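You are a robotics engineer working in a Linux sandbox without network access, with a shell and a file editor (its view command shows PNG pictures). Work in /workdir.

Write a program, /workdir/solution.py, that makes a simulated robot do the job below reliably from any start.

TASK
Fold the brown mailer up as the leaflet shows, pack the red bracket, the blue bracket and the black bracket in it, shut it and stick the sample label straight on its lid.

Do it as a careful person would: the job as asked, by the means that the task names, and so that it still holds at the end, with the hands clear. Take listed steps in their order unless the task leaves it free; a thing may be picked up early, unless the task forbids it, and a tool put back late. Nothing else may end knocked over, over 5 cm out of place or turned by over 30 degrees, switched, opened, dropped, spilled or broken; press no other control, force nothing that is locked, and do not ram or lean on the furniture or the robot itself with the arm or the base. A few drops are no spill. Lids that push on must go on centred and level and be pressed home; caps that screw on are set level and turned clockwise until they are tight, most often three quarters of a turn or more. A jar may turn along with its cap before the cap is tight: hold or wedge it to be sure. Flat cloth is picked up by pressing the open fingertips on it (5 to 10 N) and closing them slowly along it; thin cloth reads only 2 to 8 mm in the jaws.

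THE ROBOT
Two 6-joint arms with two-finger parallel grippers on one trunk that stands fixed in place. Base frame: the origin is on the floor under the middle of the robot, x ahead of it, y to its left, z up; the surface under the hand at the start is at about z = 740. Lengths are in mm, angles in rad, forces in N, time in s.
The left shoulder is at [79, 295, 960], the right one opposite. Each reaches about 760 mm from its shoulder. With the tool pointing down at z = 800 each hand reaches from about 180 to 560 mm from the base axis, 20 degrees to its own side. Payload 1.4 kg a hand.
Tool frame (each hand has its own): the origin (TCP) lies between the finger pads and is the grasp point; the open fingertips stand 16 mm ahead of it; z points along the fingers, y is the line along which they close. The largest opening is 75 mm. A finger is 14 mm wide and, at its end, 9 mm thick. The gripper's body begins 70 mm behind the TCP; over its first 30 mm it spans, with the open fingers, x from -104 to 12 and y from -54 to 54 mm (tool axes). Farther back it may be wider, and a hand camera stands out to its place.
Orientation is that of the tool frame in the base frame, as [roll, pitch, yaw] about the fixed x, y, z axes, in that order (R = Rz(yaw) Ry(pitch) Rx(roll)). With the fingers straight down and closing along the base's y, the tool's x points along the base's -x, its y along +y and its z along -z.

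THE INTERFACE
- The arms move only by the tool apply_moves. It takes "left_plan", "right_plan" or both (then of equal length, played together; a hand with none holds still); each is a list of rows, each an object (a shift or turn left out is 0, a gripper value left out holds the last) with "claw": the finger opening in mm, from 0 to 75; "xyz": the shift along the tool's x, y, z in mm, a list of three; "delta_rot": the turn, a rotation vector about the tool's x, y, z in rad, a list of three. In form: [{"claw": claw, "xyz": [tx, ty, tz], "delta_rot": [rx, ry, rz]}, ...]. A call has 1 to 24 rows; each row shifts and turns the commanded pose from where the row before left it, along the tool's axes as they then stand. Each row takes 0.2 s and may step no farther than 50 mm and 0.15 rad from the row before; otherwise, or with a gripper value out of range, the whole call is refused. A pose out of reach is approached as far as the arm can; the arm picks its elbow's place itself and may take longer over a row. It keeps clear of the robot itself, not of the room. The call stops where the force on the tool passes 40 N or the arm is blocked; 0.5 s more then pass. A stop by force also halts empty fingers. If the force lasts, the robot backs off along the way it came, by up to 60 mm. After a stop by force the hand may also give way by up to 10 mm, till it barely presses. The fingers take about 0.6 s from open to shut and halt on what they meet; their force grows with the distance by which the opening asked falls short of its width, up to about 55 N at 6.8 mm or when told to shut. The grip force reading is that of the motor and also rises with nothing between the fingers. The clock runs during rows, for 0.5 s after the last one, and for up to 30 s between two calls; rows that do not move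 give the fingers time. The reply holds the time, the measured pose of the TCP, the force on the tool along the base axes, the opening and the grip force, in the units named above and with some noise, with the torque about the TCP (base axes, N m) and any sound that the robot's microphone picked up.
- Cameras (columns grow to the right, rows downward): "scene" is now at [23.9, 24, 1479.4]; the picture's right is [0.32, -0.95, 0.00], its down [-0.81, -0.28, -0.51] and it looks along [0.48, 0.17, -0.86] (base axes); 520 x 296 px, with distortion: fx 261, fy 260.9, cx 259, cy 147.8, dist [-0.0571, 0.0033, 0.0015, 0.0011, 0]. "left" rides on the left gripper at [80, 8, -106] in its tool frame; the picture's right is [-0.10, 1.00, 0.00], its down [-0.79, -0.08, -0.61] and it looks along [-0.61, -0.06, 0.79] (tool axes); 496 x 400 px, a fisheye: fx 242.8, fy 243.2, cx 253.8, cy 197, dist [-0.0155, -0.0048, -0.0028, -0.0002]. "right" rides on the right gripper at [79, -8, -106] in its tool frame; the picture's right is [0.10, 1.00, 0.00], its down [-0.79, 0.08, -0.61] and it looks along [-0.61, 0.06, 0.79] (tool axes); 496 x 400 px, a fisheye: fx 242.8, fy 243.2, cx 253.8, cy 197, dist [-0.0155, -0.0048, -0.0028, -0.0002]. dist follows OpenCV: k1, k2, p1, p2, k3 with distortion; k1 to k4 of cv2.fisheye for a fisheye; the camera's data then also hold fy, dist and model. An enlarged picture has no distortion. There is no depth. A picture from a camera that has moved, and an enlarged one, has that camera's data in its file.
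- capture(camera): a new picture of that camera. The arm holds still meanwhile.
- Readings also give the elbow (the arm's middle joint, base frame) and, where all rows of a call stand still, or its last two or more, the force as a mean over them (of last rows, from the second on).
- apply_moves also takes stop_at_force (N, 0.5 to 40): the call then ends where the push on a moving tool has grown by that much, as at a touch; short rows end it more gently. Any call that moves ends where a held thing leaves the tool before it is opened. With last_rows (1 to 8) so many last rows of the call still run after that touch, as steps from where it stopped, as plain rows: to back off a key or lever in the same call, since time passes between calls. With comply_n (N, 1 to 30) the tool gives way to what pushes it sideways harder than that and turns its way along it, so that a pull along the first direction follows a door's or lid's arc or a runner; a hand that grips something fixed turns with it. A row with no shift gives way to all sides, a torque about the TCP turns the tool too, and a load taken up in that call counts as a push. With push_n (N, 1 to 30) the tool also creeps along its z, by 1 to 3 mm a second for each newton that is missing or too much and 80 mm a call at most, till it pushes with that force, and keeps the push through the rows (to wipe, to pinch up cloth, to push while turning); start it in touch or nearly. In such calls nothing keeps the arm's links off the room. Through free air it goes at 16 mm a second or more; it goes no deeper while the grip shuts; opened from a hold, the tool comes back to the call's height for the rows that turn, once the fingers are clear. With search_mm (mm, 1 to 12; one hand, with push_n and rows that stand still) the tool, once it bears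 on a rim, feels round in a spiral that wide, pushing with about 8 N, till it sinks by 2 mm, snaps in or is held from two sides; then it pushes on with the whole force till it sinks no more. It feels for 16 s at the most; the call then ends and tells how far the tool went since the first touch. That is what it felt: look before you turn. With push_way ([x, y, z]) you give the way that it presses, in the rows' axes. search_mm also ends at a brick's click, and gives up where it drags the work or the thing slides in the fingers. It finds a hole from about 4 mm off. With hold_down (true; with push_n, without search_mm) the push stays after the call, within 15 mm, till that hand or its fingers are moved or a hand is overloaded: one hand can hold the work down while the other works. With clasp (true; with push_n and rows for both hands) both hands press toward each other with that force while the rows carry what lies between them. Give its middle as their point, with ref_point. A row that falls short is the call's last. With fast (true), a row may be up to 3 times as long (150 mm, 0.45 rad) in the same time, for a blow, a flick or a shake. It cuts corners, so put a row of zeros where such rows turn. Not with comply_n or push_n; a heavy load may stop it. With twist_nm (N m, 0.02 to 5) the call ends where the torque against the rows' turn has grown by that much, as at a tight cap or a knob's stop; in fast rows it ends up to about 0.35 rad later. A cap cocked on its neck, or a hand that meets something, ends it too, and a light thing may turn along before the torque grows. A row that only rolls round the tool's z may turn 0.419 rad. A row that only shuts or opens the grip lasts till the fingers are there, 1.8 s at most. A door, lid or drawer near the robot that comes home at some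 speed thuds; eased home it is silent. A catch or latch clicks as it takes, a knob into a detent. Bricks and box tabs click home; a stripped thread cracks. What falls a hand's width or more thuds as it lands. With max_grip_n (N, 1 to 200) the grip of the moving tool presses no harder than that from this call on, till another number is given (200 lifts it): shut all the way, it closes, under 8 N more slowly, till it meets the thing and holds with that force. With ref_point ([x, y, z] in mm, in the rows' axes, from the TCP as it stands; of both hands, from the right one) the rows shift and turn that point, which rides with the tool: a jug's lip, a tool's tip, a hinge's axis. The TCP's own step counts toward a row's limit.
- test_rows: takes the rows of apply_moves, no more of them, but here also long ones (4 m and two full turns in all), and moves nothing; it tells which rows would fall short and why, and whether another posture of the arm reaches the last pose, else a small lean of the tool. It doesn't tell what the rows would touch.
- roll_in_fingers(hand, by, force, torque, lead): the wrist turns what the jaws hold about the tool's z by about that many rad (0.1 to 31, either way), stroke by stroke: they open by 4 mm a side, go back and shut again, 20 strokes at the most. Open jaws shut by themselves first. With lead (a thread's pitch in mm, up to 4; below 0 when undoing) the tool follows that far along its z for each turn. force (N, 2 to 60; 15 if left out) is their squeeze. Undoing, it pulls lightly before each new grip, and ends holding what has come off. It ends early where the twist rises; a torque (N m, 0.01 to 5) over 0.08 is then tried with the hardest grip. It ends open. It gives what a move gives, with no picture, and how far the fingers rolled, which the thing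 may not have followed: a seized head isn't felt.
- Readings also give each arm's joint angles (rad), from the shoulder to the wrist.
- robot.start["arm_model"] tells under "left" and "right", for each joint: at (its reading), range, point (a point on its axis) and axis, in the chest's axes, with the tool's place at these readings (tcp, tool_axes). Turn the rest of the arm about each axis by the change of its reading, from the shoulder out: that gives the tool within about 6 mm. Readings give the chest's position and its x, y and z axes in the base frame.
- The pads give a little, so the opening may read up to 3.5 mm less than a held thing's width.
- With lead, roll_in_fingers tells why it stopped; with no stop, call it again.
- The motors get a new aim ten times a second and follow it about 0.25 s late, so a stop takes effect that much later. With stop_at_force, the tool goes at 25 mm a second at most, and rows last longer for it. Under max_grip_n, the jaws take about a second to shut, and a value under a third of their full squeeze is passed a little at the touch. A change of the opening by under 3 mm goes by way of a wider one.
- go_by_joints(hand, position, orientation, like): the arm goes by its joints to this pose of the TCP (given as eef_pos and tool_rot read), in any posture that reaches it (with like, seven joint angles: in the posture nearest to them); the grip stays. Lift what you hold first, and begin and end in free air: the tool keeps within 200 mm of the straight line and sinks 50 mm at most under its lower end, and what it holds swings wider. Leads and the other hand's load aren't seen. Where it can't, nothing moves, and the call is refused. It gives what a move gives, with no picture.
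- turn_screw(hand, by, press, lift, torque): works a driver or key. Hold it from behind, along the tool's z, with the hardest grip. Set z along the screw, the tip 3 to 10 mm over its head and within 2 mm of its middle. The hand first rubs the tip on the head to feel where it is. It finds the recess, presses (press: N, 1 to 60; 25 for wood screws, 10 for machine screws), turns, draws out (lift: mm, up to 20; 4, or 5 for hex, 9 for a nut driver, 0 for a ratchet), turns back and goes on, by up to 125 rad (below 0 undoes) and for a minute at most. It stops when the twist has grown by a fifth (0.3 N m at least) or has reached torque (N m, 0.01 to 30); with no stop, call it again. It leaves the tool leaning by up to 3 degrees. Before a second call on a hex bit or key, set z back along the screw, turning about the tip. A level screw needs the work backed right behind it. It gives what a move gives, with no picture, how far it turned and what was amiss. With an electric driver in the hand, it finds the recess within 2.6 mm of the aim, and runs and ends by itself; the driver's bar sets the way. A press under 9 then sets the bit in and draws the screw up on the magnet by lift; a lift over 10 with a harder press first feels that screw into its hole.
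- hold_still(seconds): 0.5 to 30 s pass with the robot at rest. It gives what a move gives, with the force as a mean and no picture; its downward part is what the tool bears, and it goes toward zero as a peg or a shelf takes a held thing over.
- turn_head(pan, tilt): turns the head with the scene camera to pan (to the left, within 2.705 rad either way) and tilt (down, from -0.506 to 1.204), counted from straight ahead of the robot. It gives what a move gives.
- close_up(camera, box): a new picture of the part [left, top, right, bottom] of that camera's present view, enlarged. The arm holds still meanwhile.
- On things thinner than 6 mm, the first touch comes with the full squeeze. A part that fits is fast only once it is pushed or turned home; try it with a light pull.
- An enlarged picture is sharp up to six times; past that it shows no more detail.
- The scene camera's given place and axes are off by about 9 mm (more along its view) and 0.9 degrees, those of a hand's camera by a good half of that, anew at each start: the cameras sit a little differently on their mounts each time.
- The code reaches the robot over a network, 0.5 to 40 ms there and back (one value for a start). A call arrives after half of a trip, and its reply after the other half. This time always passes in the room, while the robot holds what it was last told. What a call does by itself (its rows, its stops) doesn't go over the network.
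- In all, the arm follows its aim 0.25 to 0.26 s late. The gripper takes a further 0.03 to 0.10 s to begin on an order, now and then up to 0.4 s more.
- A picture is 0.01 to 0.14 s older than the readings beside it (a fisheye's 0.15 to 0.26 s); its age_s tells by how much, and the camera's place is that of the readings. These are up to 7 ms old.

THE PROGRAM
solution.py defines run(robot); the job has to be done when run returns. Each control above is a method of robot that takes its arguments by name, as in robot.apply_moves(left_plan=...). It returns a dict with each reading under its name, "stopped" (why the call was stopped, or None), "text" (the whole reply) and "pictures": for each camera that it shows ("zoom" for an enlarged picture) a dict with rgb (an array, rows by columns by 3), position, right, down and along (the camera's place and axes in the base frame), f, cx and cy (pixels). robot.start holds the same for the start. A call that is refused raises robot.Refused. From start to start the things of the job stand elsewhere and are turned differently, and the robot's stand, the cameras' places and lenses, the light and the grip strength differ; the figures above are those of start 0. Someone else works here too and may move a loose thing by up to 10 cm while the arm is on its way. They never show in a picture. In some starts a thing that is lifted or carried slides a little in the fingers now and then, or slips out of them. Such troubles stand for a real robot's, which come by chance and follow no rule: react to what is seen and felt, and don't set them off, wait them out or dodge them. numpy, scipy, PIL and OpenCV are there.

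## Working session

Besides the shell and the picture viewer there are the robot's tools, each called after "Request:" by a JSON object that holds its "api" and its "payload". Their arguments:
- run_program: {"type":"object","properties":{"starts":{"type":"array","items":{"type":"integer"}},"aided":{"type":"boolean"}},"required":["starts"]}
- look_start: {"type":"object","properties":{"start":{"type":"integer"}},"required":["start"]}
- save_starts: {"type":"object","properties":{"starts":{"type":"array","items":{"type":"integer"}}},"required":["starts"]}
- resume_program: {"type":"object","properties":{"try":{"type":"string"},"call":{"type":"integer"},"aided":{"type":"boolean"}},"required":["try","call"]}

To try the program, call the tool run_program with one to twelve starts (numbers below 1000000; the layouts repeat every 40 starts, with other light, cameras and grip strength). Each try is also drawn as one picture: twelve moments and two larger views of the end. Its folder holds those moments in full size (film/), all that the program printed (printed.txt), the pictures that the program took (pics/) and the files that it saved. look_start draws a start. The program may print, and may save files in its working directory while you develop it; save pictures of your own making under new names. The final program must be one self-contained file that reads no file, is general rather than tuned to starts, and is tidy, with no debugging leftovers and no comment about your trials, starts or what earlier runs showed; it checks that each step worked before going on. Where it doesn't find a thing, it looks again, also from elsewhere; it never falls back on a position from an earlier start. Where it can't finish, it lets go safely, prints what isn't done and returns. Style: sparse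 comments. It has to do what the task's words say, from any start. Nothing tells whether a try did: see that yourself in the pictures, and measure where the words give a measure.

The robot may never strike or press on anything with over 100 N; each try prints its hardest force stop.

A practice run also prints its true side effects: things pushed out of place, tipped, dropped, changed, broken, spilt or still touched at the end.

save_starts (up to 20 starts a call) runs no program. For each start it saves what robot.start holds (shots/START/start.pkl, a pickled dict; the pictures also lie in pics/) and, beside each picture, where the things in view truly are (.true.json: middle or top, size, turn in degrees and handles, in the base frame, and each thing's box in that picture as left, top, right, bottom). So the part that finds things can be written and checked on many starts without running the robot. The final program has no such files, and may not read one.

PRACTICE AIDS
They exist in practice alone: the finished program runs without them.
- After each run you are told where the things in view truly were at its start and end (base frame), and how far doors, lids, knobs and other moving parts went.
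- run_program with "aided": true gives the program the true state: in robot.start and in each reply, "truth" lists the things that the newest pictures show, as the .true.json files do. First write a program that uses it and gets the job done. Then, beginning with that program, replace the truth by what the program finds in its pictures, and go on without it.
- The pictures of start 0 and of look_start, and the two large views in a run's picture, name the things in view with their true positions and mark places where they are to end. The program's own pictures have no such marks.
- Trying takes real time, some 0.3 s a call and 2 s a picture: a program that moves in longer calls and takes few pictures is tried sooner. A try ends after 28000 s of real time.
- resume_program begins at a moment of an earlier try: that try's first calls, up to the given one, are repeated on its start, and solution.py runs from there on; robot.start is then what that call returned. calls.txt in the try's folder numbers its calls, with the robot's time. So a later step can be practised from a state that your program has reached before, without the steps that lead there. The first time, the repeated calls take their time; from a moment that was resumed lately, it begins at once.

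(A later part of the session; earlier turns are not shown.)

```bash
cd /workdir && cat src/d_see.py src/e_cal.py src/h_find.py
```

```text
OUTLINE = both([
    (0, -103.3), (5.5, -104.8), (9.5, -108.8), (11, -114.3), (90.2, -114.3), (90.2, -112.5), (117.5, -110.8),
    (142, -96.8), (142, -64), (138, -60), (142, -58.2), (151.4, -58.2), (151.4, -53.9), (213.8, -50.8),
    (213.8, -41), (216, -39.5), (216, -20), (213.8, -18.5), (213.8, 18.5), (216, 20), (216, 39.5), (213.8, 41),
    (213.8, 50.8), (151.4, 53.9), (151.4, 58.2), (142, 58.2), (138, 60), (142, 64), (142, 96.8), (117.5, 110.8),
    (90.2, 112.5), (90.2, 114.5), (92.3, 119.2), (102.6, 125.6), (114.7, 138.7), (130.8, 164.3), (130.8, 201.2),
    (82.6, 217.6), (82.6, 224.6), (77.1, 224.6), (77.1, 253), (76.1, 260.7), (72.2, 268.4), (64.7, 274.5),
    (54.5, 277)])


def edge_points(poly, step=5.0, shortest=7.0):
    """Points along a counter-clockwise outline, and the outward normals there."""
    points, normals = [], []
    for a, b in zip(poly, np.roll(poly, -1, 0)):
        length = np.linalg.norm(b - a)
        if length >= shortest:
            t = (b - a) / length
            count = max(1, int(length / step))
            for s in 2 + (length - 4) * (np.arange(count) + 0.5) / count:
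                points.append([*(a + t * s), 0])
                normals.append([t[1], -t[0], 0])
    return np.array(points), np.array(normals)


# ---------------------------------------------------------------- seeing

class View:
    """A picture, its camera's believed pose, and how like card or bench each pixel is."""

    def __init__(self, pic, cam, tone):
        self.pic, self.cam = pic, cam
        f = np.log(pic["rgb"].astype(np.float32) + 4)
        self.red = f[..., 0] - f[..., 1] - tone[0]
        self.blue = f[..., 2] - f[..., 1] - tone[1]
        self.light = pic["rgb"].mean(-1, dtype=np.float32) / tone[2]
        self.card = (self.red - 1.5 * self.blue) / 0.5
        self.green = 1 - (self.red + 0.583 * self.blue) / 0.292
        self.white = (self.light > 1.2) & (self.card < 0.6) & (self.green < 0.6)
        self.bluish = (self.blue > 0.42) & (self.red < 0)
        self.black = (self.light < 0.3) & (self.red < 0.7) & ~self.bluish

    def px(self, points):
        return project(self.pic, self.cam, points)


def bench_tone(pic):
    rgb = cv2.blur(pic["rgb"].astype(np.float32), (3, 3))
    f = np.log(rgb + 4)
    u, v = f[..., 0] - f[..., 1], f[..., 2] - f[..., 1]
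    ok = (rgb[..., 1] > 70) & (u < -0.08) & (u > -0.6) & (v < 0) & (v > -0.45) & (u + v < -0.24)
    return np.median(u[ok]), np.median(v[ok]), np.median(rgb[ok].mean(-1))


def plan_grid(z, cell, xs=(100, 900), ys=(-600, 700)):
    gx, gy = np.meshgrid(np.arange(*xs, cell), np.arange(*ys, cell), indexing="ij")
    return np.stack([gx, gy, np.full(gx.shape, z)], -1)


def find_blank(view):
    """Rough pose of the flat blank in a scene view, and how well it fits (0 to 1)."""
    cell, half = 4.0, 62
    grid = plan_grid(TABLE + CARD, cell)
    uv = view.px(grid)
    light = np.nan_to_num(sample(view.light, uv))
    card = np.nan_to_num(sample(view.card, uv))
    is_card = (card > 0.55) & (card < 1.7) & (light > 0.55)
    is_bench = (np.nan_to_num(sample(view.green, uv)) > 0.55) & (light > 0.5)
    vote = is_card.astype(np.float32) - is_bench
    middle, best = vec(0, 70), (-np.inf,)
    for yaw in rad(np.arange(0, 360, 3)):
        poly = (OUTLINE - middle) @ rot(Z * yaw)[:2, :2].T / cell + half
        inside = cv2.fillPoly(np.zeros((2 * half + 1,) * 2, np.uint8), [np.rint(poly[:, ::-1]).astype(np.int32)], 1)
        ring = cv2.dilate(inside, np.ones((9, 9), np.uint8)) - inside
        kernel = inside.astype(np.float32) - ring
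        score = cv2.filter2D(vote, -1, kernel, borderType=cv2.BORDER_CONSTANT) / np.abs(kernel).sum()
        k = np.unravel_index(score.argmax(), score.shape)
        if score[k] > best[0]:
            best = score[k], grid[k], yaw
    score, p, yaw = best
    return flat(p[0], p[1], yaw) @ frame(p=(0, -middle[1], 0)), score


def card_edges(view, uv, normal, reach):
    """How far along each normal the card gives way to the bench, or nan."""
    s = np.arange(-reach - 3, reach + 3.1, 0.5)
    line = uv[:, None] + s[:, None] * normal[:, None]
    red, card = sample(view.red, line), sample(view.card, line)
    green, light = sample(view.green, line), sample(view.light, line)
    inner, outer = slice(0, -13), slice(13, None)
    middle = (red[:, inner] + red[:, outer]) / 2
    here, ahead = red[:, 6:-7], red[:, 7:-6]
    ok = ((here > middle) & (ahead <= middle) & (card[:, inner] > 0.6) & (green[:, outer] > 0.6)
          & (light[:, inner] > 0.45) & (light[:, outer] > 0.45))
    where = np.where(ok, s[6:-7] + 0.5 * (here - middle) / np.maximum(here - ahead, 1e-6), np.inf)
    found = where[np.arange(len(uv)), np.abs(where).argmin(1)]
    return np.where(np.isfinite(found), found, np.nan)


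def image_normals(view, cam, points, tangents, outward):
    uv = project(view.pic, cam, points)
    t = unit(project(view.pic, cam, points + tangents) - uv + 1e-9)
    n = np.c_[t[:, 1], -t[:, 0]]
    return uv, n * np.sign(((project(view.pic, cam, points + outward) - uv) * n).sum(1))[:, None]


def sight_blank(view, blank, reaches=(24, 14, 7, 4, 3)):
    """Matches the flat blank's outline: its points, their outward normals, their pixels and the normals there."""
    points, outward = edge_points(OUTLINE)
    start = inv(blank) @ view.cam
    facing = ((start[:3, 3] - points) * outward).sum(1) > 0
    points[:, 2] = np.where(facing, MID, CARD)
    x = np.zeros(6)
    for reach in reaches:
        uv, n = image_normals(view, start @ nudge(x), points, np.cross(Z, outward), outward)
        d = card_edges(view, uv, n, reach)
        ok = np.isfinite(d)
        if ok.sum() < 60:
            return None
        seen = uv[ok] + n[ok] * d[ok, None]

        def misfit(x):
            off = ((project(view.pic, start @ nudge(x), points[ok]) - seen) * n[ok]).sum(1)
            return np.r_[off, x[:3] / 40, x[3:] / 0.2]

        fit = least_squares(misfit, x, loss="soft_l1", f_scale=reach / 8, x_scale=[1, 1, 1, .004, .004, .004])
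        x = fit.x
    if np.median(np.abs(fit.fun)) > 0.9:
        return None
    return {"points": points[ok], "seen": seen, "normal": n[ok], "cam": start @ nudge(x), "pic": view.pic}


def find_tip(pic, light, guess):
    """The topmost point of the dark finger near a guessed pixel."""
    u0, v0 = int(guess[0]) - 24, int(guess[1]) - 24
    patch = cv2.resize(light[v0:v0 + 64, u0:u0 + 48], None, fx=4, fy=4, interpolation=cv2.INTER_CUBIC)
    level = (np.percentile(patch, 8) + np.median(patch[:64])) / 2
    _, parts = cv2.connectedComponents((patch < level).astype(np.uint8))
    roots = parts[-1][parts[-1] > 0]
    if not len(roots):
        return None
    v, u = np.nonzero(parts == np.bincount(roots).argmax())
    top = v <= v.min() + 4
    if v.min() == 0 or np.ptp(u[top]) > 28:
        return None
    return vec(u0 + (u[top].mean() + 0.5) / 4 - 0.5, v0 + v.min() / 4 - 0.5)


# ---------------------------------------------------------------- calibration against the flat blank

TIPS = np.array([[6.2, -39.0, 16.0], [6.2, 39.0, 16.0]])
EYE_SPREAD = vec(4, 4, 8, .008, .008, .008, .01, 1, 1)


def survey_poses(arm, eye, blank, count):
    """Well spread postures from which the hand's camera sees the blank."""
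    target = at(blank, (0, 50, 0))
    bearing = np.arctan2(*(target - arm.points[0])[1::-1])
    found = []
    for roll in rad(np.arange(-100, 101, 25)):
        for pitch in rad([-10, 10, 30, 50]):
            for lean in rad([-25, 0, 25]):
                for aside in (-0.25, 0.25):
                    r = rot(Z * bearing) @ rot(-Y * pitch) @ rot(X * lean) @ rot(Z * roll) @ DOWN
                    ray = r @ eye.nominal[:3, :3] @ unit([aside, -0.3, 1])
                    if ray[2] > -0.55:
                        continue
                    place = target + ray * 265 / ray[2] - r @ eye.nominal[:3, 3]
                    pose = frame(r, place)
                    wrist = at(pose, (-44, 0, -150))
                    if not (880 < place[2] < 1000 and -60 < arm.side * wrist[1] + 150 < 540 and place[0] < 560):
                        continue
                    q = arm.solve(pose)
                    if arm.margin(q) > 0.12:
                        found.append((pose, q))
    chosen = []
    while found and len(chosen) < count:
        apart = [min([np.linalg.norm((q - c) * [2, 1.5, 1.5, 1.5, 1.5, 0.7]) for _, c in chosen], default=-abs(q[5]))
                 for _, q in found]
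        chosen.append(found.pop(int(np.argmax(apart))))
    return [pose for pose, q in sorted(chosen, key=lambda c: c[1][5])]


def survey(rig, hand, blank, count):
    sights, lights = [], []
    for pose in survey_poses(rig[hand], rig.eyes[hand], blank, count):
        try:
            rig.jump(hand, pose)
        except rig.robot.Refused:
            continue
        rig.call("hold_still", seconds=0.6)
        view = rig.look(hand)
        sight = sight_blank(view, blank)
        if sight:
            sights.append(dict(sight, pic=view.raw, camera=hand, q=rig[hand].q.copy()))
        lights.append(view.light)
    if lights:
        eye = rig.eyes[hand]
        light = np.percentile(lights, 70, axis=0).astype(np.float32)
        eye.tips = [find_tip(eye.pic, light, project(eye.pic, eye.nominal, tip)) for tip in TIPS]
    return sights


def adjust(rig, placings):
    """Fits joints, cameras and the blank's poses to all sights. placings: [(rough blank pose, sights)]."""
    spread, index = [], {}

    def add(key, values):
        index[key] = slice(len(spread), len(spread) + len(values))
        spread.extend(values)

    terms = []
    for name in rig.eyes:
        add(name, EYE_SPREAD * (1.5 if name == "scene" else 1))
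        add((name, "edge"), [0.7])
    for hand in HANDS:
        add((hand, "joints"), [.015, .008, .008, .03, .035, .04, 4, 4, 3, .01, .015])

    def edge_term(k, blank, sight, key):
        name = sight["camera"]
        eye = rig.eyes[name]
        sag = None if name == "scene" else rig[name].sag(sight["q"])

        def term(x):
            if name == "scene":
                base = camera_pose(sight["pic"])
            else:
                base = rig[name].truly(sight["q"] + x[index[key]], x[index[name, "joints"]], sag) @ eye.nominal
            error, (dx, dy, dyaw) = x[index[name]], x[index[k]]
            uv = project(eye.corrected(sight["pic"], error), base @ nudge(error),
                         at(blank @ flat(dx, dy, dyaw, 0), sight["points"]))
            return (((uv - sight["seen"]) * sight["normal"]).sum(1) + x[index[name, "edge"]]) / 0.6

        return term, [name, (name, "edge"), k] + ([] if name == "scene" else [(name, "joints"), key])

    def tip_term(hand, tip, seen):
        eye = rig.eyes[hand]

        def term(x):
            error = x[index[hand]]
            return (project(eye.corrected(eye.pic, error), eye.nominal @ nudge(error), tip) - seen) / 0.5

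        return term, [hand]

    for k, (blank, sights) in enumerate(placings):
        add(k, [50, 50, 0.2])
        for j, sight in enumerate(sights):
            if sight["camera"] != "scene":
                add((k, j), [0.001] * 3 + [0.0015] * 3)
            terms.append(edge_term(k, blank, sight, (k, j)))
    for hand in HANDS:
        terms += [tip_term(hand, tip, seen) for tip, seen in zip(TIPS, rig.eyes[hand].tips) if seen is not None]

    spread = np.array(spread)
    x, basis = np.zeros(len(spread)), np.diag(spread) * 1e-5
    for tolerance in (np.inf, np.inf, 8, 4, 2, 1, 1, 1):
        normal, pull = np.eye(len(x)), x / spread
        for term, keys in terms:
            cols = np.concatenate([np.arange(len(x))[index[key]] for key in keys])
            r = term(x)
            jac = np.array([term(x + basis[c]) - r for c in cols]) / 1e-5
            weighted = jac / (1 + (r / (tolerance * (1 if len(keys) > 1 else 3))) ** 2)
            normal[np.ix_(cols, cols)] += weighted @ jac.T
            pull[cols] += weighted @ r
        x = x - np.linalg.solve(normal, pull) * spread
    for name, eye in rig.eyes.items():
        eye.error = x[index[name]]
    for hand in HANDS:
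        rig[hand].error = x[index[hand, "joints"]]
    misfit = max(np.median(np.abs(term(x))) for term, keys in terms if len(keys) > 1)
    return [blank @ flat(*x[index[k]], 0) for k, (blank, _) in enumerate(placings)], misfit


def zoom_box(rig, points, pad=6):
    """The part of the scene picture that holds these points."""
    eye = rig.eyes["scene"]
    uv = project(eye.corrected(eye.pic), camera_pose(eye.pic) @ nudge(eye.error), points)
    return np.r_[np.maximum(uv.min(0) - pad, 0), np.minimum(uv.max(0) + pad, (519, 295))]


def sight_from_head(rig, blank):
    view = rig.look("scene", zoom_box(rig, at(blank, np.c_[OUTLINE, 0 * OUTLINE[:, 0]]), 12))
    sight = sight_blank(view, blank)
    return [dict(sight, pic=view.raw, camera="scene")] if sight else []


# ---------------------------------------------------------------- finding the loose things and the clutter

FEEDER_TOP = TABLE + 75
BRACKETS = ("red", "blue", "black")


def cuboid(xs, ys, zs):
    return vec(*product(xs, ys, zs))


BRACKET = [cuboid((-12, 12), (-22, 22), (0, 6)), cuboid((-4, 4), (-30, 30), (0, 30)),
           cuboid((-7, 7), (-33, -20), (28, 36)), cuboid((-7, 7), (20, 33), (28, 36))]
FEEDER = (-60, 60), (-18, 102), (-75, 2)


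class Plan:
    """A view as it falls on a level plane."""

    def __init__(self, view, z, cell, xs=(150, 900), ys=(-600, 750)):
        self.view, self.z, self.cell = view, z, cell
        self.grid = plan_grid(z, cell, xs, ys)
        self.uv = view.px(self.grid)

    def of(self, mask):
        return np.nan_to_num(sample(mask.astype(np.float32), self.uv)) > 0.5

    def disc(self, size):
        return cv2.getStructuringElement(cv2.MORPH_ELLIPSE, (int(size / self.cell) | 1,) * 2)

    def blobs(self, mask, close=0, trim=0):
        """The points of each patch of a mask, with gaps closed and thin parts trimmed."""
        mask = cv2.morphologyEx(mask.astype(np.uint8), cv2.MORPH_CLOSE, self.disc(close))
        count, parts = cv2.connectedComponents(cv2.morphologyEx(mask, cv2.MORPH_OPEN, self.disc(trim)))
        return [self.grid[parts == k] for k in range(1, count)]

    def area(self, points):
        return len(points) * self.cell ** 2

    def shadow(self, solids):
        """The cells that convex solids hide from the camera."""
        eye, mask = self.view.cam[:3, 3], np.zeros(self.grid.shape[:2], np.uint8)
        for corners in solids:
            cast = eye + (corners - eye) * ((eye[2] - self.z) / np.maximum(eye[2] - corners[:, 2:], 20))
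            cells = (cast - self.grid[0, 0])[:, 1::-1] / self.cell
            cv2.fillConvexPoly(mask, cv2.convexHull(np.rint(cells * 8).astype(np.int32)), 1, shift=3)
        return mask > 0


def around(point, half):
    return [(p - half, p + half) for p in point[:2]]


def find_bench(view):
    """The bench's edges, and what stands along its back and to the right."""
    bench, plan = Bench(), Plan(view, TABLE, 4)
    green = plan.of((view.green > 0.55) & (view.green < 1.6) & (view.light > 0.55))
    xs, ys = plan.grid[:, 0, 0], plan.grid[0, :, 1]
    bench.front = xs[np.argmax(green[:, np.abs(ys - 150) < 300].mean(1) > 0.3)] + 4
    left = ys[np.flatnonzero(green[(xs > bench.front) & (xs < bench.front + 450)].mean(0) > 0.25)[-1]]
    here, tall = np.eye(4), (600, 1600)
    bench.put("left wall", here, (-500, 1500), (left, 1500), tall)
    bench.put("back wall", here, (bench.front + 640, 1500), (-1500, 1500), tall)
    band = (plan.grid[..., 0] > bench.front + 420) & (plan.grid[..., 0] < bench.front + 620) & (plan.grid[..., 1] < left)
    for k, foot in enumerate(plan.blobs(plan.of(view.white) & band, 130, 30)):
        if plan.area(foot) > 9000:
            x = foot[:, 0].min()
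            y = foot[foot[:, 0] < x + 60, 1]
            bench.put("leaflet %d" % k, here, (x - 2, 1500), (y.min() - 10, y.max() + 5), (600, TABLE + 310))
    trays = [b for b in plan.blobs(plan.of(view.bluish), 0, 0) if plan.area(b) > 9000]
    if trays:
        (x0, y0, _), (x1, y1, _) = trays[0].min(0), trays[0].max(0)
        bench.put("tray", here, (x0 - 5, x1), (y0, y1 + 6), (600, TABLE + 42))
        bench.put("fixtures", here, (bench.front, x1 + 60), (-1500, y0 - 15), (600, TABLE + 70))
    return bench


def find_label(view, z=FEEDER_TOP, near=None):
    """Poses of the label-sized white patches at that height, their y along their length and away from the robot."""
    plan = Plan(view, z, 2.5) if near is None else Plan(view, z, 0.7, *around(near, 130))
    found = []
    for blob in plan.blobs(plan.of(view.white), 14, 22):
        (x, y), sides, angle = cv2.minAreaRect(blob[:, :2].astype(np.float32))
        misfit = np.abs(np.sort(sides) - (60, 80)).max()
        if misfit < 12 and plan.area(blob) > 0.75 * np.prod(sides):
            yaw = wrap(rad(angle + 90 * (sides[0] > sides[1])) + np.pi / 2, np.pi) - np.pi / 2
            found.append((misfit, flat(x, y, yaw, z)))
    return [pose for _, pose in sorted(found, key=lambda f: f[0])]


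def on_feeder(view, label):
    """The label's pose with its y toward the feeder, or None if it lies on none."""
    for pose in (label, label @ flat(0, 0, np.pi, 0)):
        top = sample(view.green, view.px(at(pose, cuboid((-42, -21, 0, 21, 42), (56, 70, 84), [0]))))
        light = sample(view.light, view.px(at(pose, cuboid((-42, 0, 42), (56, 84), [0]))))
        if np.nanmedian(top) < 0.5 and np.nanmedian(light) < 0.85:
            return pose
    return None


def axis_pose(points):
    middle = points.mean(0)
    along = np.linalg.eigh(np.cov(points[:, :2].T))[1][:, 1]
    return flat(*middle[:2], np.arctan2(along[1], along[0]) - np.pi / 2)


def find_bracket(view, colour, hidden, near=None, floor=TABLE):
    """A bracket's pose, or None. What is seen against the hidden solids doesn't count."""
    z = floor + 18
    plan = Plan(view, z, 2) if near is None else Plan(view, z, 1, *around(near, 170))
    mask = {"red": (view.red > 0.9) & (view.blue > -0.25), "blue": view.bluish, "black": view.black}[colour]
    free = ~plan.shadow(hidden)
    ground = ((view.green if floor == TABLE else view.card) > 0.5) & (view.light > 0.3)
    ring = tipped(Z, np.arange(0, 360, 15))[:, 0] * (30, 50, 0)
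    blobs = [b for b in plan.blobs(plan.of(mask) & free, 9, 5)
             if 600 < plan.area(b) < 4200 and np.ptp(b, axis=0).max() < 100
             and np.nan_to_num(sample(ground * 1.0, view.px(at(shifted(axis_pose(b), Z * (z - TABLE)), ring)))).mean() > 0.45]
    if not blobs:
        return None
    blob = max(blobs, key=len) if near is None else min(blobs, key=lambda b: np.linalg.norm(b.mean(0) - near) / len(b))
    seen = pose = axis_pose(blob)
    pose = shifted(pose, Z * (floor - TABLE))
    for _ in range(5):
        drawn = plan.grid[plan.shadow([at(pose, solid) for solid in BRACKET]) & free]
        if len(drawn) < 20:
            return None
        drawn = axis_pose(drawn)
        turn = 0.8 * wrap(yaw_of(seen) - yaw_of(drawn), np.pi)
        pose = shifted(pose @ flat(0, 0, turn, 0), seen[:3, 3] - drawn[:3, 3])
    return pose
```

```bash
cd /workdir && cat build.py exp/dev.py exp/s1.py exp/off.py tmp/p2.py old/dev_v1.py; ls exp keep old
```

```text
import sys,glob,base64,zlib
parts=sorted(glob.glob('src/[a-y]_*.py'))
s=''.join(open(p).read() for p in parts)
for extra in sys.argv[1:]:
    if extra.endswith('.state'): s+='\nSTATE=%r\n'%base64.b64encode(zlib.compress(open(extra,'rb').read())).decode()
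    else: s+='\n\n'+open(extra).read()
open('solution.py','w').write(s)
compile(s,'solution.py','exec')
import pickle, base64, zlib, time
np.set_printoptions(suppress=True,linewidth=200,precision=2)
_call=Rig.call
def _counted(self,name,**a):
    self.ncalls=getattr(self,'ncalls',0)+1
    r=_call(self,name,**a)
    odd=[l for l in r['text'].split('\n') if not l.startswith(('clock','left_','right_','chest','head pan','taken','stops so far')) and 'joints allow' not in l and 'times; it has' not in l]
    if odd or r['stopped']: print('  [%d]'%self.ncalls,' | '.join(odd).replace('; the commanded pose is now the measured one','').replace(', approached as far as the arm can','')[:200])
    if 'truth' in r: self.truth=r['truth']
    return r
Rig.call=_counted
def dump(obj,name,calls):
    class P(pickle.Pickler):
        def persistent_id(s,o):
            if o is ROBOT[0]: return 'robot'
            if isinstance(o,type) and o.__name__ in MINE: return o.__name__
    with open(name+'.state','wb') as f: P(f).dump(obj)
    print('STATE',name,calls)
def undump(data,robot):
    import io
    class U(pickle.Unpickler):
        def persistent_load(s,k): return robot if k=='robot' else globals()[k]
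    ROBOT[0]=robot
    return U(io.BytesIO(data)).load()
ROBOT=[object()]; MINE=('Rig','Arm','Eye','Box','Bench','Job','View')
def run(robot):
    ROBOT[0]=robot; t=time.time(); g=Rig(robot)
    g.call('turn_head',pan=0.1,tilt=1.035)
    for h in HANDS: g.jump(h,home_pose(g[h]))
    v=g.look('scene'); g.eyes['scene'].pic={k:x for k,x in v.raw.items() if k!='rgb'}; pics=[(v.raw,g.truth)]
    for b in ((40,20,300,168),(220,20,480,168),(40,110,300,258),(220,110,480,258)): pics.append((g.look('scene',b).raw,g.truth))
    blank,score=find_blank(v); sights=sight_from_head(g,blank)
    for h in HANDS:
        sights+=survey(g,h,blank,9); g.jump(h,home_pose(g[h]))
    (blank,),misfit=adjust(g,[(blank,sights)])
    print(score,len(sights),misfit,blank[:2,3],np.degrees(yaw_of(blank)),time.time()-t)
    g.last={k:x for k,x in g.last.items() if k!='pictures'}
    dump((g,blank,sights,pics),'cal',g.ncalls)
import glob,base64,zlib,types,pickle,time
for _p in sorted(glob.glob('/workdir/src/[a-y]_*.py')): exec(open(_p).read())
np.set_printoptions(suppress=True,linewidth=200,precision=2)
LAY=pickle.load(open('/workdir/tmp/lay.pkl','rb')); EDGE=pickle.load(open('/workdir/tmp/edge.pkl','rb'))
def layout(n,brackets=False):
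    rig=Rig(types.SimpleNamespace(start=pickle.load(open('/workdir/shots/%d/start.pkl'%n,'rb'))))
    L,E=LAY[n],EDGE[n]; P=lambda t,z=TABLE: flat(*t['centre'][:2],rad(t['yaw']),z)
    b=Bench(); b.front=E['front']; lab=P(L['sample label'],815)
    b.put('feeder',lab,(-60,60),(-18,102),(-75,2)); b.put('label',lab,(-32,32),(-42,40),(-8,8))
    t=E['tray']; b.put('tray',np.eye(4),t[:2],t[2:],(700,782))
    b.put('wall',np.eye(4),(0,1200),(t[3]+850,1500),(600,1600)); b.put('leaflet',np.eye(4),(b.front+425,1500),(-900,900),(600,1600))
    B={c:P(L[c+' bracket']) for c in ('red','blue','black')}
    if brackets:
        for c,p in B.items(): b.put(c,p,(-12,12),(-33,33),(0,36))
    return rig,b,Box(P(L['brown mailer'])),B,lab
def pz(T): return '(%3.0f %4.0f %4.0f)'%(*T[:2,3],np.degrees(yaw_of(T)))
exec(open('/workdir/exp/dev.py').read())
def load(p): return undump(open(p,'rb').read(),None)
def sheet(ims,cols,scale=1,name='tmp/m.png'):
    h=max(i.shape[0] for i in ims); w=max(i.shape[1] for i in ims); o=np.zeros((h*-(-len(ims)//cols),w*cols,3),np.uint8)
    for k,i in enumerate(ims): o[k//cols*h:k//cols*h+i.shape[0],k%cols*w:k%cols*w+i.shape[1]]=i
    cv2.imwrite('/workdir/'+name,cv2.resize(o[...,::-1],None,fx=scale,fy=scale,interpolation=cv2.INTER_AREA))
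def asview(g,pic,cam='scene'):
    e=g.eyes[cam]; v=View(e.corrected(pic),camera_pose(pic)@nudge(e.error),e.tone); v.raw=pic; v.camera=cam; return v
exec(open('/workdir/exp/off.py').read())
import sys
B0=Box(flat(420,100,rad(-90)))
W=B0.bent({'front':84,'back':84})
def closed(b,side): return b.bent({side+k:v for k,v in ((' outer',90),(' top',79),(' inner',100),(' front ear',90),(' back ear',90))})
T=closed(closed(W,'left'),'right')
def front_set(h):
    b=B0.bent({'front':52})
    return [b],[pinning(b,other(h),[(x,y) for x in (65,110,150) for y in (-10,20)],50,[b.bent({'front':a}) for a in (90,147)]),sweeping(b,h)]
def back_wall(side):
    b=B0.bent({'front':84})
    return [b,pitched(b,90,15),pitched(b,148,0)],[levering(b,side),heeling(b,side)]
def a_side(b,side):
    e=b.bent({side+' front ear':86,side+' back ear':86})
    return [b],[rolling(e,side),lifting(e,side),curling(e,side),pinning(b,other(side),[(x,y) for x in (30,45,58,70) for y in (-20,-5,10)],36,[b,e]),tucking(b,side,side+' front ear'),tucking(b.bent({side+' front ear':86}),side,side+' back ear')]
def lid(h):
    o=other(h); f=T.bent({o+' wing':103}); t=f.bent({'tuck':53}); last=folding(t.bent({h+' wing':35}),h); w=t.bent({h+' wing':172})
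    return [T],[holding(T,h),bending(T,o,o+' wing'),folding(T.bent({o+' wing':35}),o),bending(T.bent({o+' wing':172}),h,'tuck'),bending(t,h,h+' wing'),last]
L=T.bent({'lid':22,'tuck':53,'left wing':103,'right wing':103})
def shut(h): return [L],[shutting(L,h),backing(L,other(h))]
S={}
for h in HANDS:
    S['front'+h[0]]=front_set(h); S['back'+h[0]]=back_wall(h); S['side1'+h[0]]=a_side(W,h); S['side2'+h[0]]=a_side(closed(W,other(h)),h); S['lid'+h[0]]=lid(h); S['shut'+h[0]]=shut(h)
if __name__=='__main__':
  out={}
  for n in map(int,sys.argv[2:]):
    rig,b,box,B,lab=layout(n); line='%2d'%n; t=time.time()
    for k,(st,needs) in sorted(S.items()):
        f=rate_places(rig,b,PLACES,st,needs,-3); out[n,k]=f; j=f.argmax()
        line+=' %s %2.0f/%d'%(k,f[j],(f>5).sum())
    print(line,'%.0fs'%(time.time()-t),flush=True)
  pickle.dump(out,open('tmp/rate%s.pkl'%sys.argv[1],'wb'))
import pickle, base64, zlib
np.set_printoptions(suppress=True,linewidth=200,precision=2)
def save_state(rig,name,**extra):
    d={'arms':{h:a.__dict__ for h,a in rig.arms.items()},'eyes':{h:a.__dict__ for h,a in rig.eyes.items()},'extra':extra,'calls':getattr(rig,'ncalls',0)}
    pickle.dump(d,open(name+'.state','wb')); print('STATE',name,'call',d['calls'])
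def load_state(robot):
    d=pickle.loads(zlib.decompress(base64.b64decode(STATE)))
    g=Rig.__new__(Rig); g.robot=robot; g.last=robot.start; g.arms={}; g.eyes={}; g.ncalls=d['calls']
    for h,v in d['arms'].items(): g.arms[h]=Arm.__new__(Arm); g.arms[h].__dict__.update(v); 'bias' in v or (setattr(g.arms[h],'bias',np.zeros(6)),g.arms[h].forget())
    for h,v in d['eyes'].items(): g.eyes[h]=Eye.__new__(Eye); g.eyes[h].__dict__.update(v)
    return g,d['extra']
_call=Rig.call
def _counted(self,name,**a):
    self.ncalls=getattr(self,'ncalls',0)+1
    r=_call(self,name,**a)
    odd=[l for l in r['text'].split('\n') if not l.startswith(('clock','left_','right_','chest','head pan','taken','stops so far')) and 'joints allow' not in l and 'times; it has' not in l]
    if odd or r['stopped']: print('  [%d]'%self.ncalls,' | '.join(odd).replace('; the commanded pose is now the measured one','')[:200])
    self.heard=getattr(self,'heard','')+''.join(l for l in odd if l.startswith('heard'))
    if 'truth' in r: self.truth=r['truth']
    return r
Rig.call=_counted
def angles(g):
    out={}
    for t in getattr(g,'truth',[]):
        if 'now' in t: out[''.join(w[0] for w in t['name'].split()[2:])]=t['now']
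        if t['name']=='brown mailer': out['box']=(t['centre'],t['yaw'],t['tilt'])
    return out
def show(g,tag='',cam='scene',B=None,pts=None):
    if B is not None and cam=='scene':
        p=at(B,np.array([[x,y,z] for x in(-220,220) for y in(-130,230) for z in (0,60)]) if pts is None else pts)
        g.look('scene',zoom_box(g,p))
    else: g.look(cam)
    print(tag,'#%d'%g.ncalls,' '.join('%s=%s'%kv for kv in angles(g).items() if kv[0]=='box' or abs(kv[1])>0.5))
def rel(g,h,B,tip=None):
    return at(inv(B)@g[h].pose,TIP if tip is None else tip), B[:3,:3].T@g[h].force
NAMES={'front wall':'front','back wall':'back','lid':'lid','tuck':'tuck','tuck flap':'tuck','lid tuck':'tuck'}
for _s in SIDES: NAMES.update({_s+' outer wall':_s+' outer',_s+' wall top':_s+' top',_s+' inner wall':_s+' inner',_s+' front ear':_s+' front ear',_s+' back ear':_s+' back ear',_s+' lid wing':_s+' wing'})
def truth_box(g,box,cams=('scene',),off=None):
    """box updated from the truth of fresh pictures"""
    ang=dict(box.angles); pose=box.pose; tilt=0
    for c in cams:
        g.look(c); piv={}
        for t in g.truth:
            n=t['name'].replace('brown mailer ','')
            if 'now' in t and n in NAMES: ang[NAMES[n]]=t['now']; piv[NAMES[n]]=t
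            elif 'now' in t and 'mailer' in t['name']: print('??',n)
            if t['name']=='brown mailer':
                o=getattr(g,'off',vec(2,1,0.4)) if off is None else off
                pose=flat(t['centre'][0]+o[0],t['centre'][1]+o[1],rad(t['yaw']+o[2])); tilt=t['tilt']; z=t['centre'][2]
    b=Box(pose,ang); b.tilt=tilt
    return b
def brief(b):
    sh=lambda n:''.join(w[0] for w in n.split()) if ' ' in n else n
    return '(%.0f %.0f %.0f t%d) '%(*b.pose[:2,3],np.degrees(yaw_of(b.pose)),getattr(b,'tilt',0))+' '.join('%s=%.0f'%(sh(k),v) for k,v in b.angles.items() if abs(v)>1.5 and (k in ('lid','tuck') or 'wing' in k or min(b.angles['left top'],b.angles['right top'],b.angles['left inner'],b.angles['right inner'])<70))
exp:
dev.py
e10.py
e11.py
e12.py
e13.py
e14.py
e15.py
e16.py
e17.py
e18.py
e19.py
e2.py
e20.py
e21.py
e22.py
e23.py
e24.py
e25.py
e26.py
e27.py
e28.py
e29.py
e3.py
e30.py
e31.py
e32.py
e33.py
e34.py
e35.py
e36.py
e37.py
e38.py
e39.py
e4.py
e40.py
e41.py
e42.py
e43.py
e44.py
e45.py
e46.py
e47.py
e48.py
e49.py
e5.py
e50.py
e51.py
e52.py
e53.py
e54.py
e55.py
e56.py
e57.py
e58.py
e59.py
e6.py
e60.py
e7.py
e8.py
e9.py
guard.py
lib.py
off.py
s1.py

keep:
cal0.state
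cal1.state
cal11.state
cal19.state
cal3.state
cal39.state

old:
dev.py
dev_v1.py
guard.py
lib.py
off.py
src_v1
```

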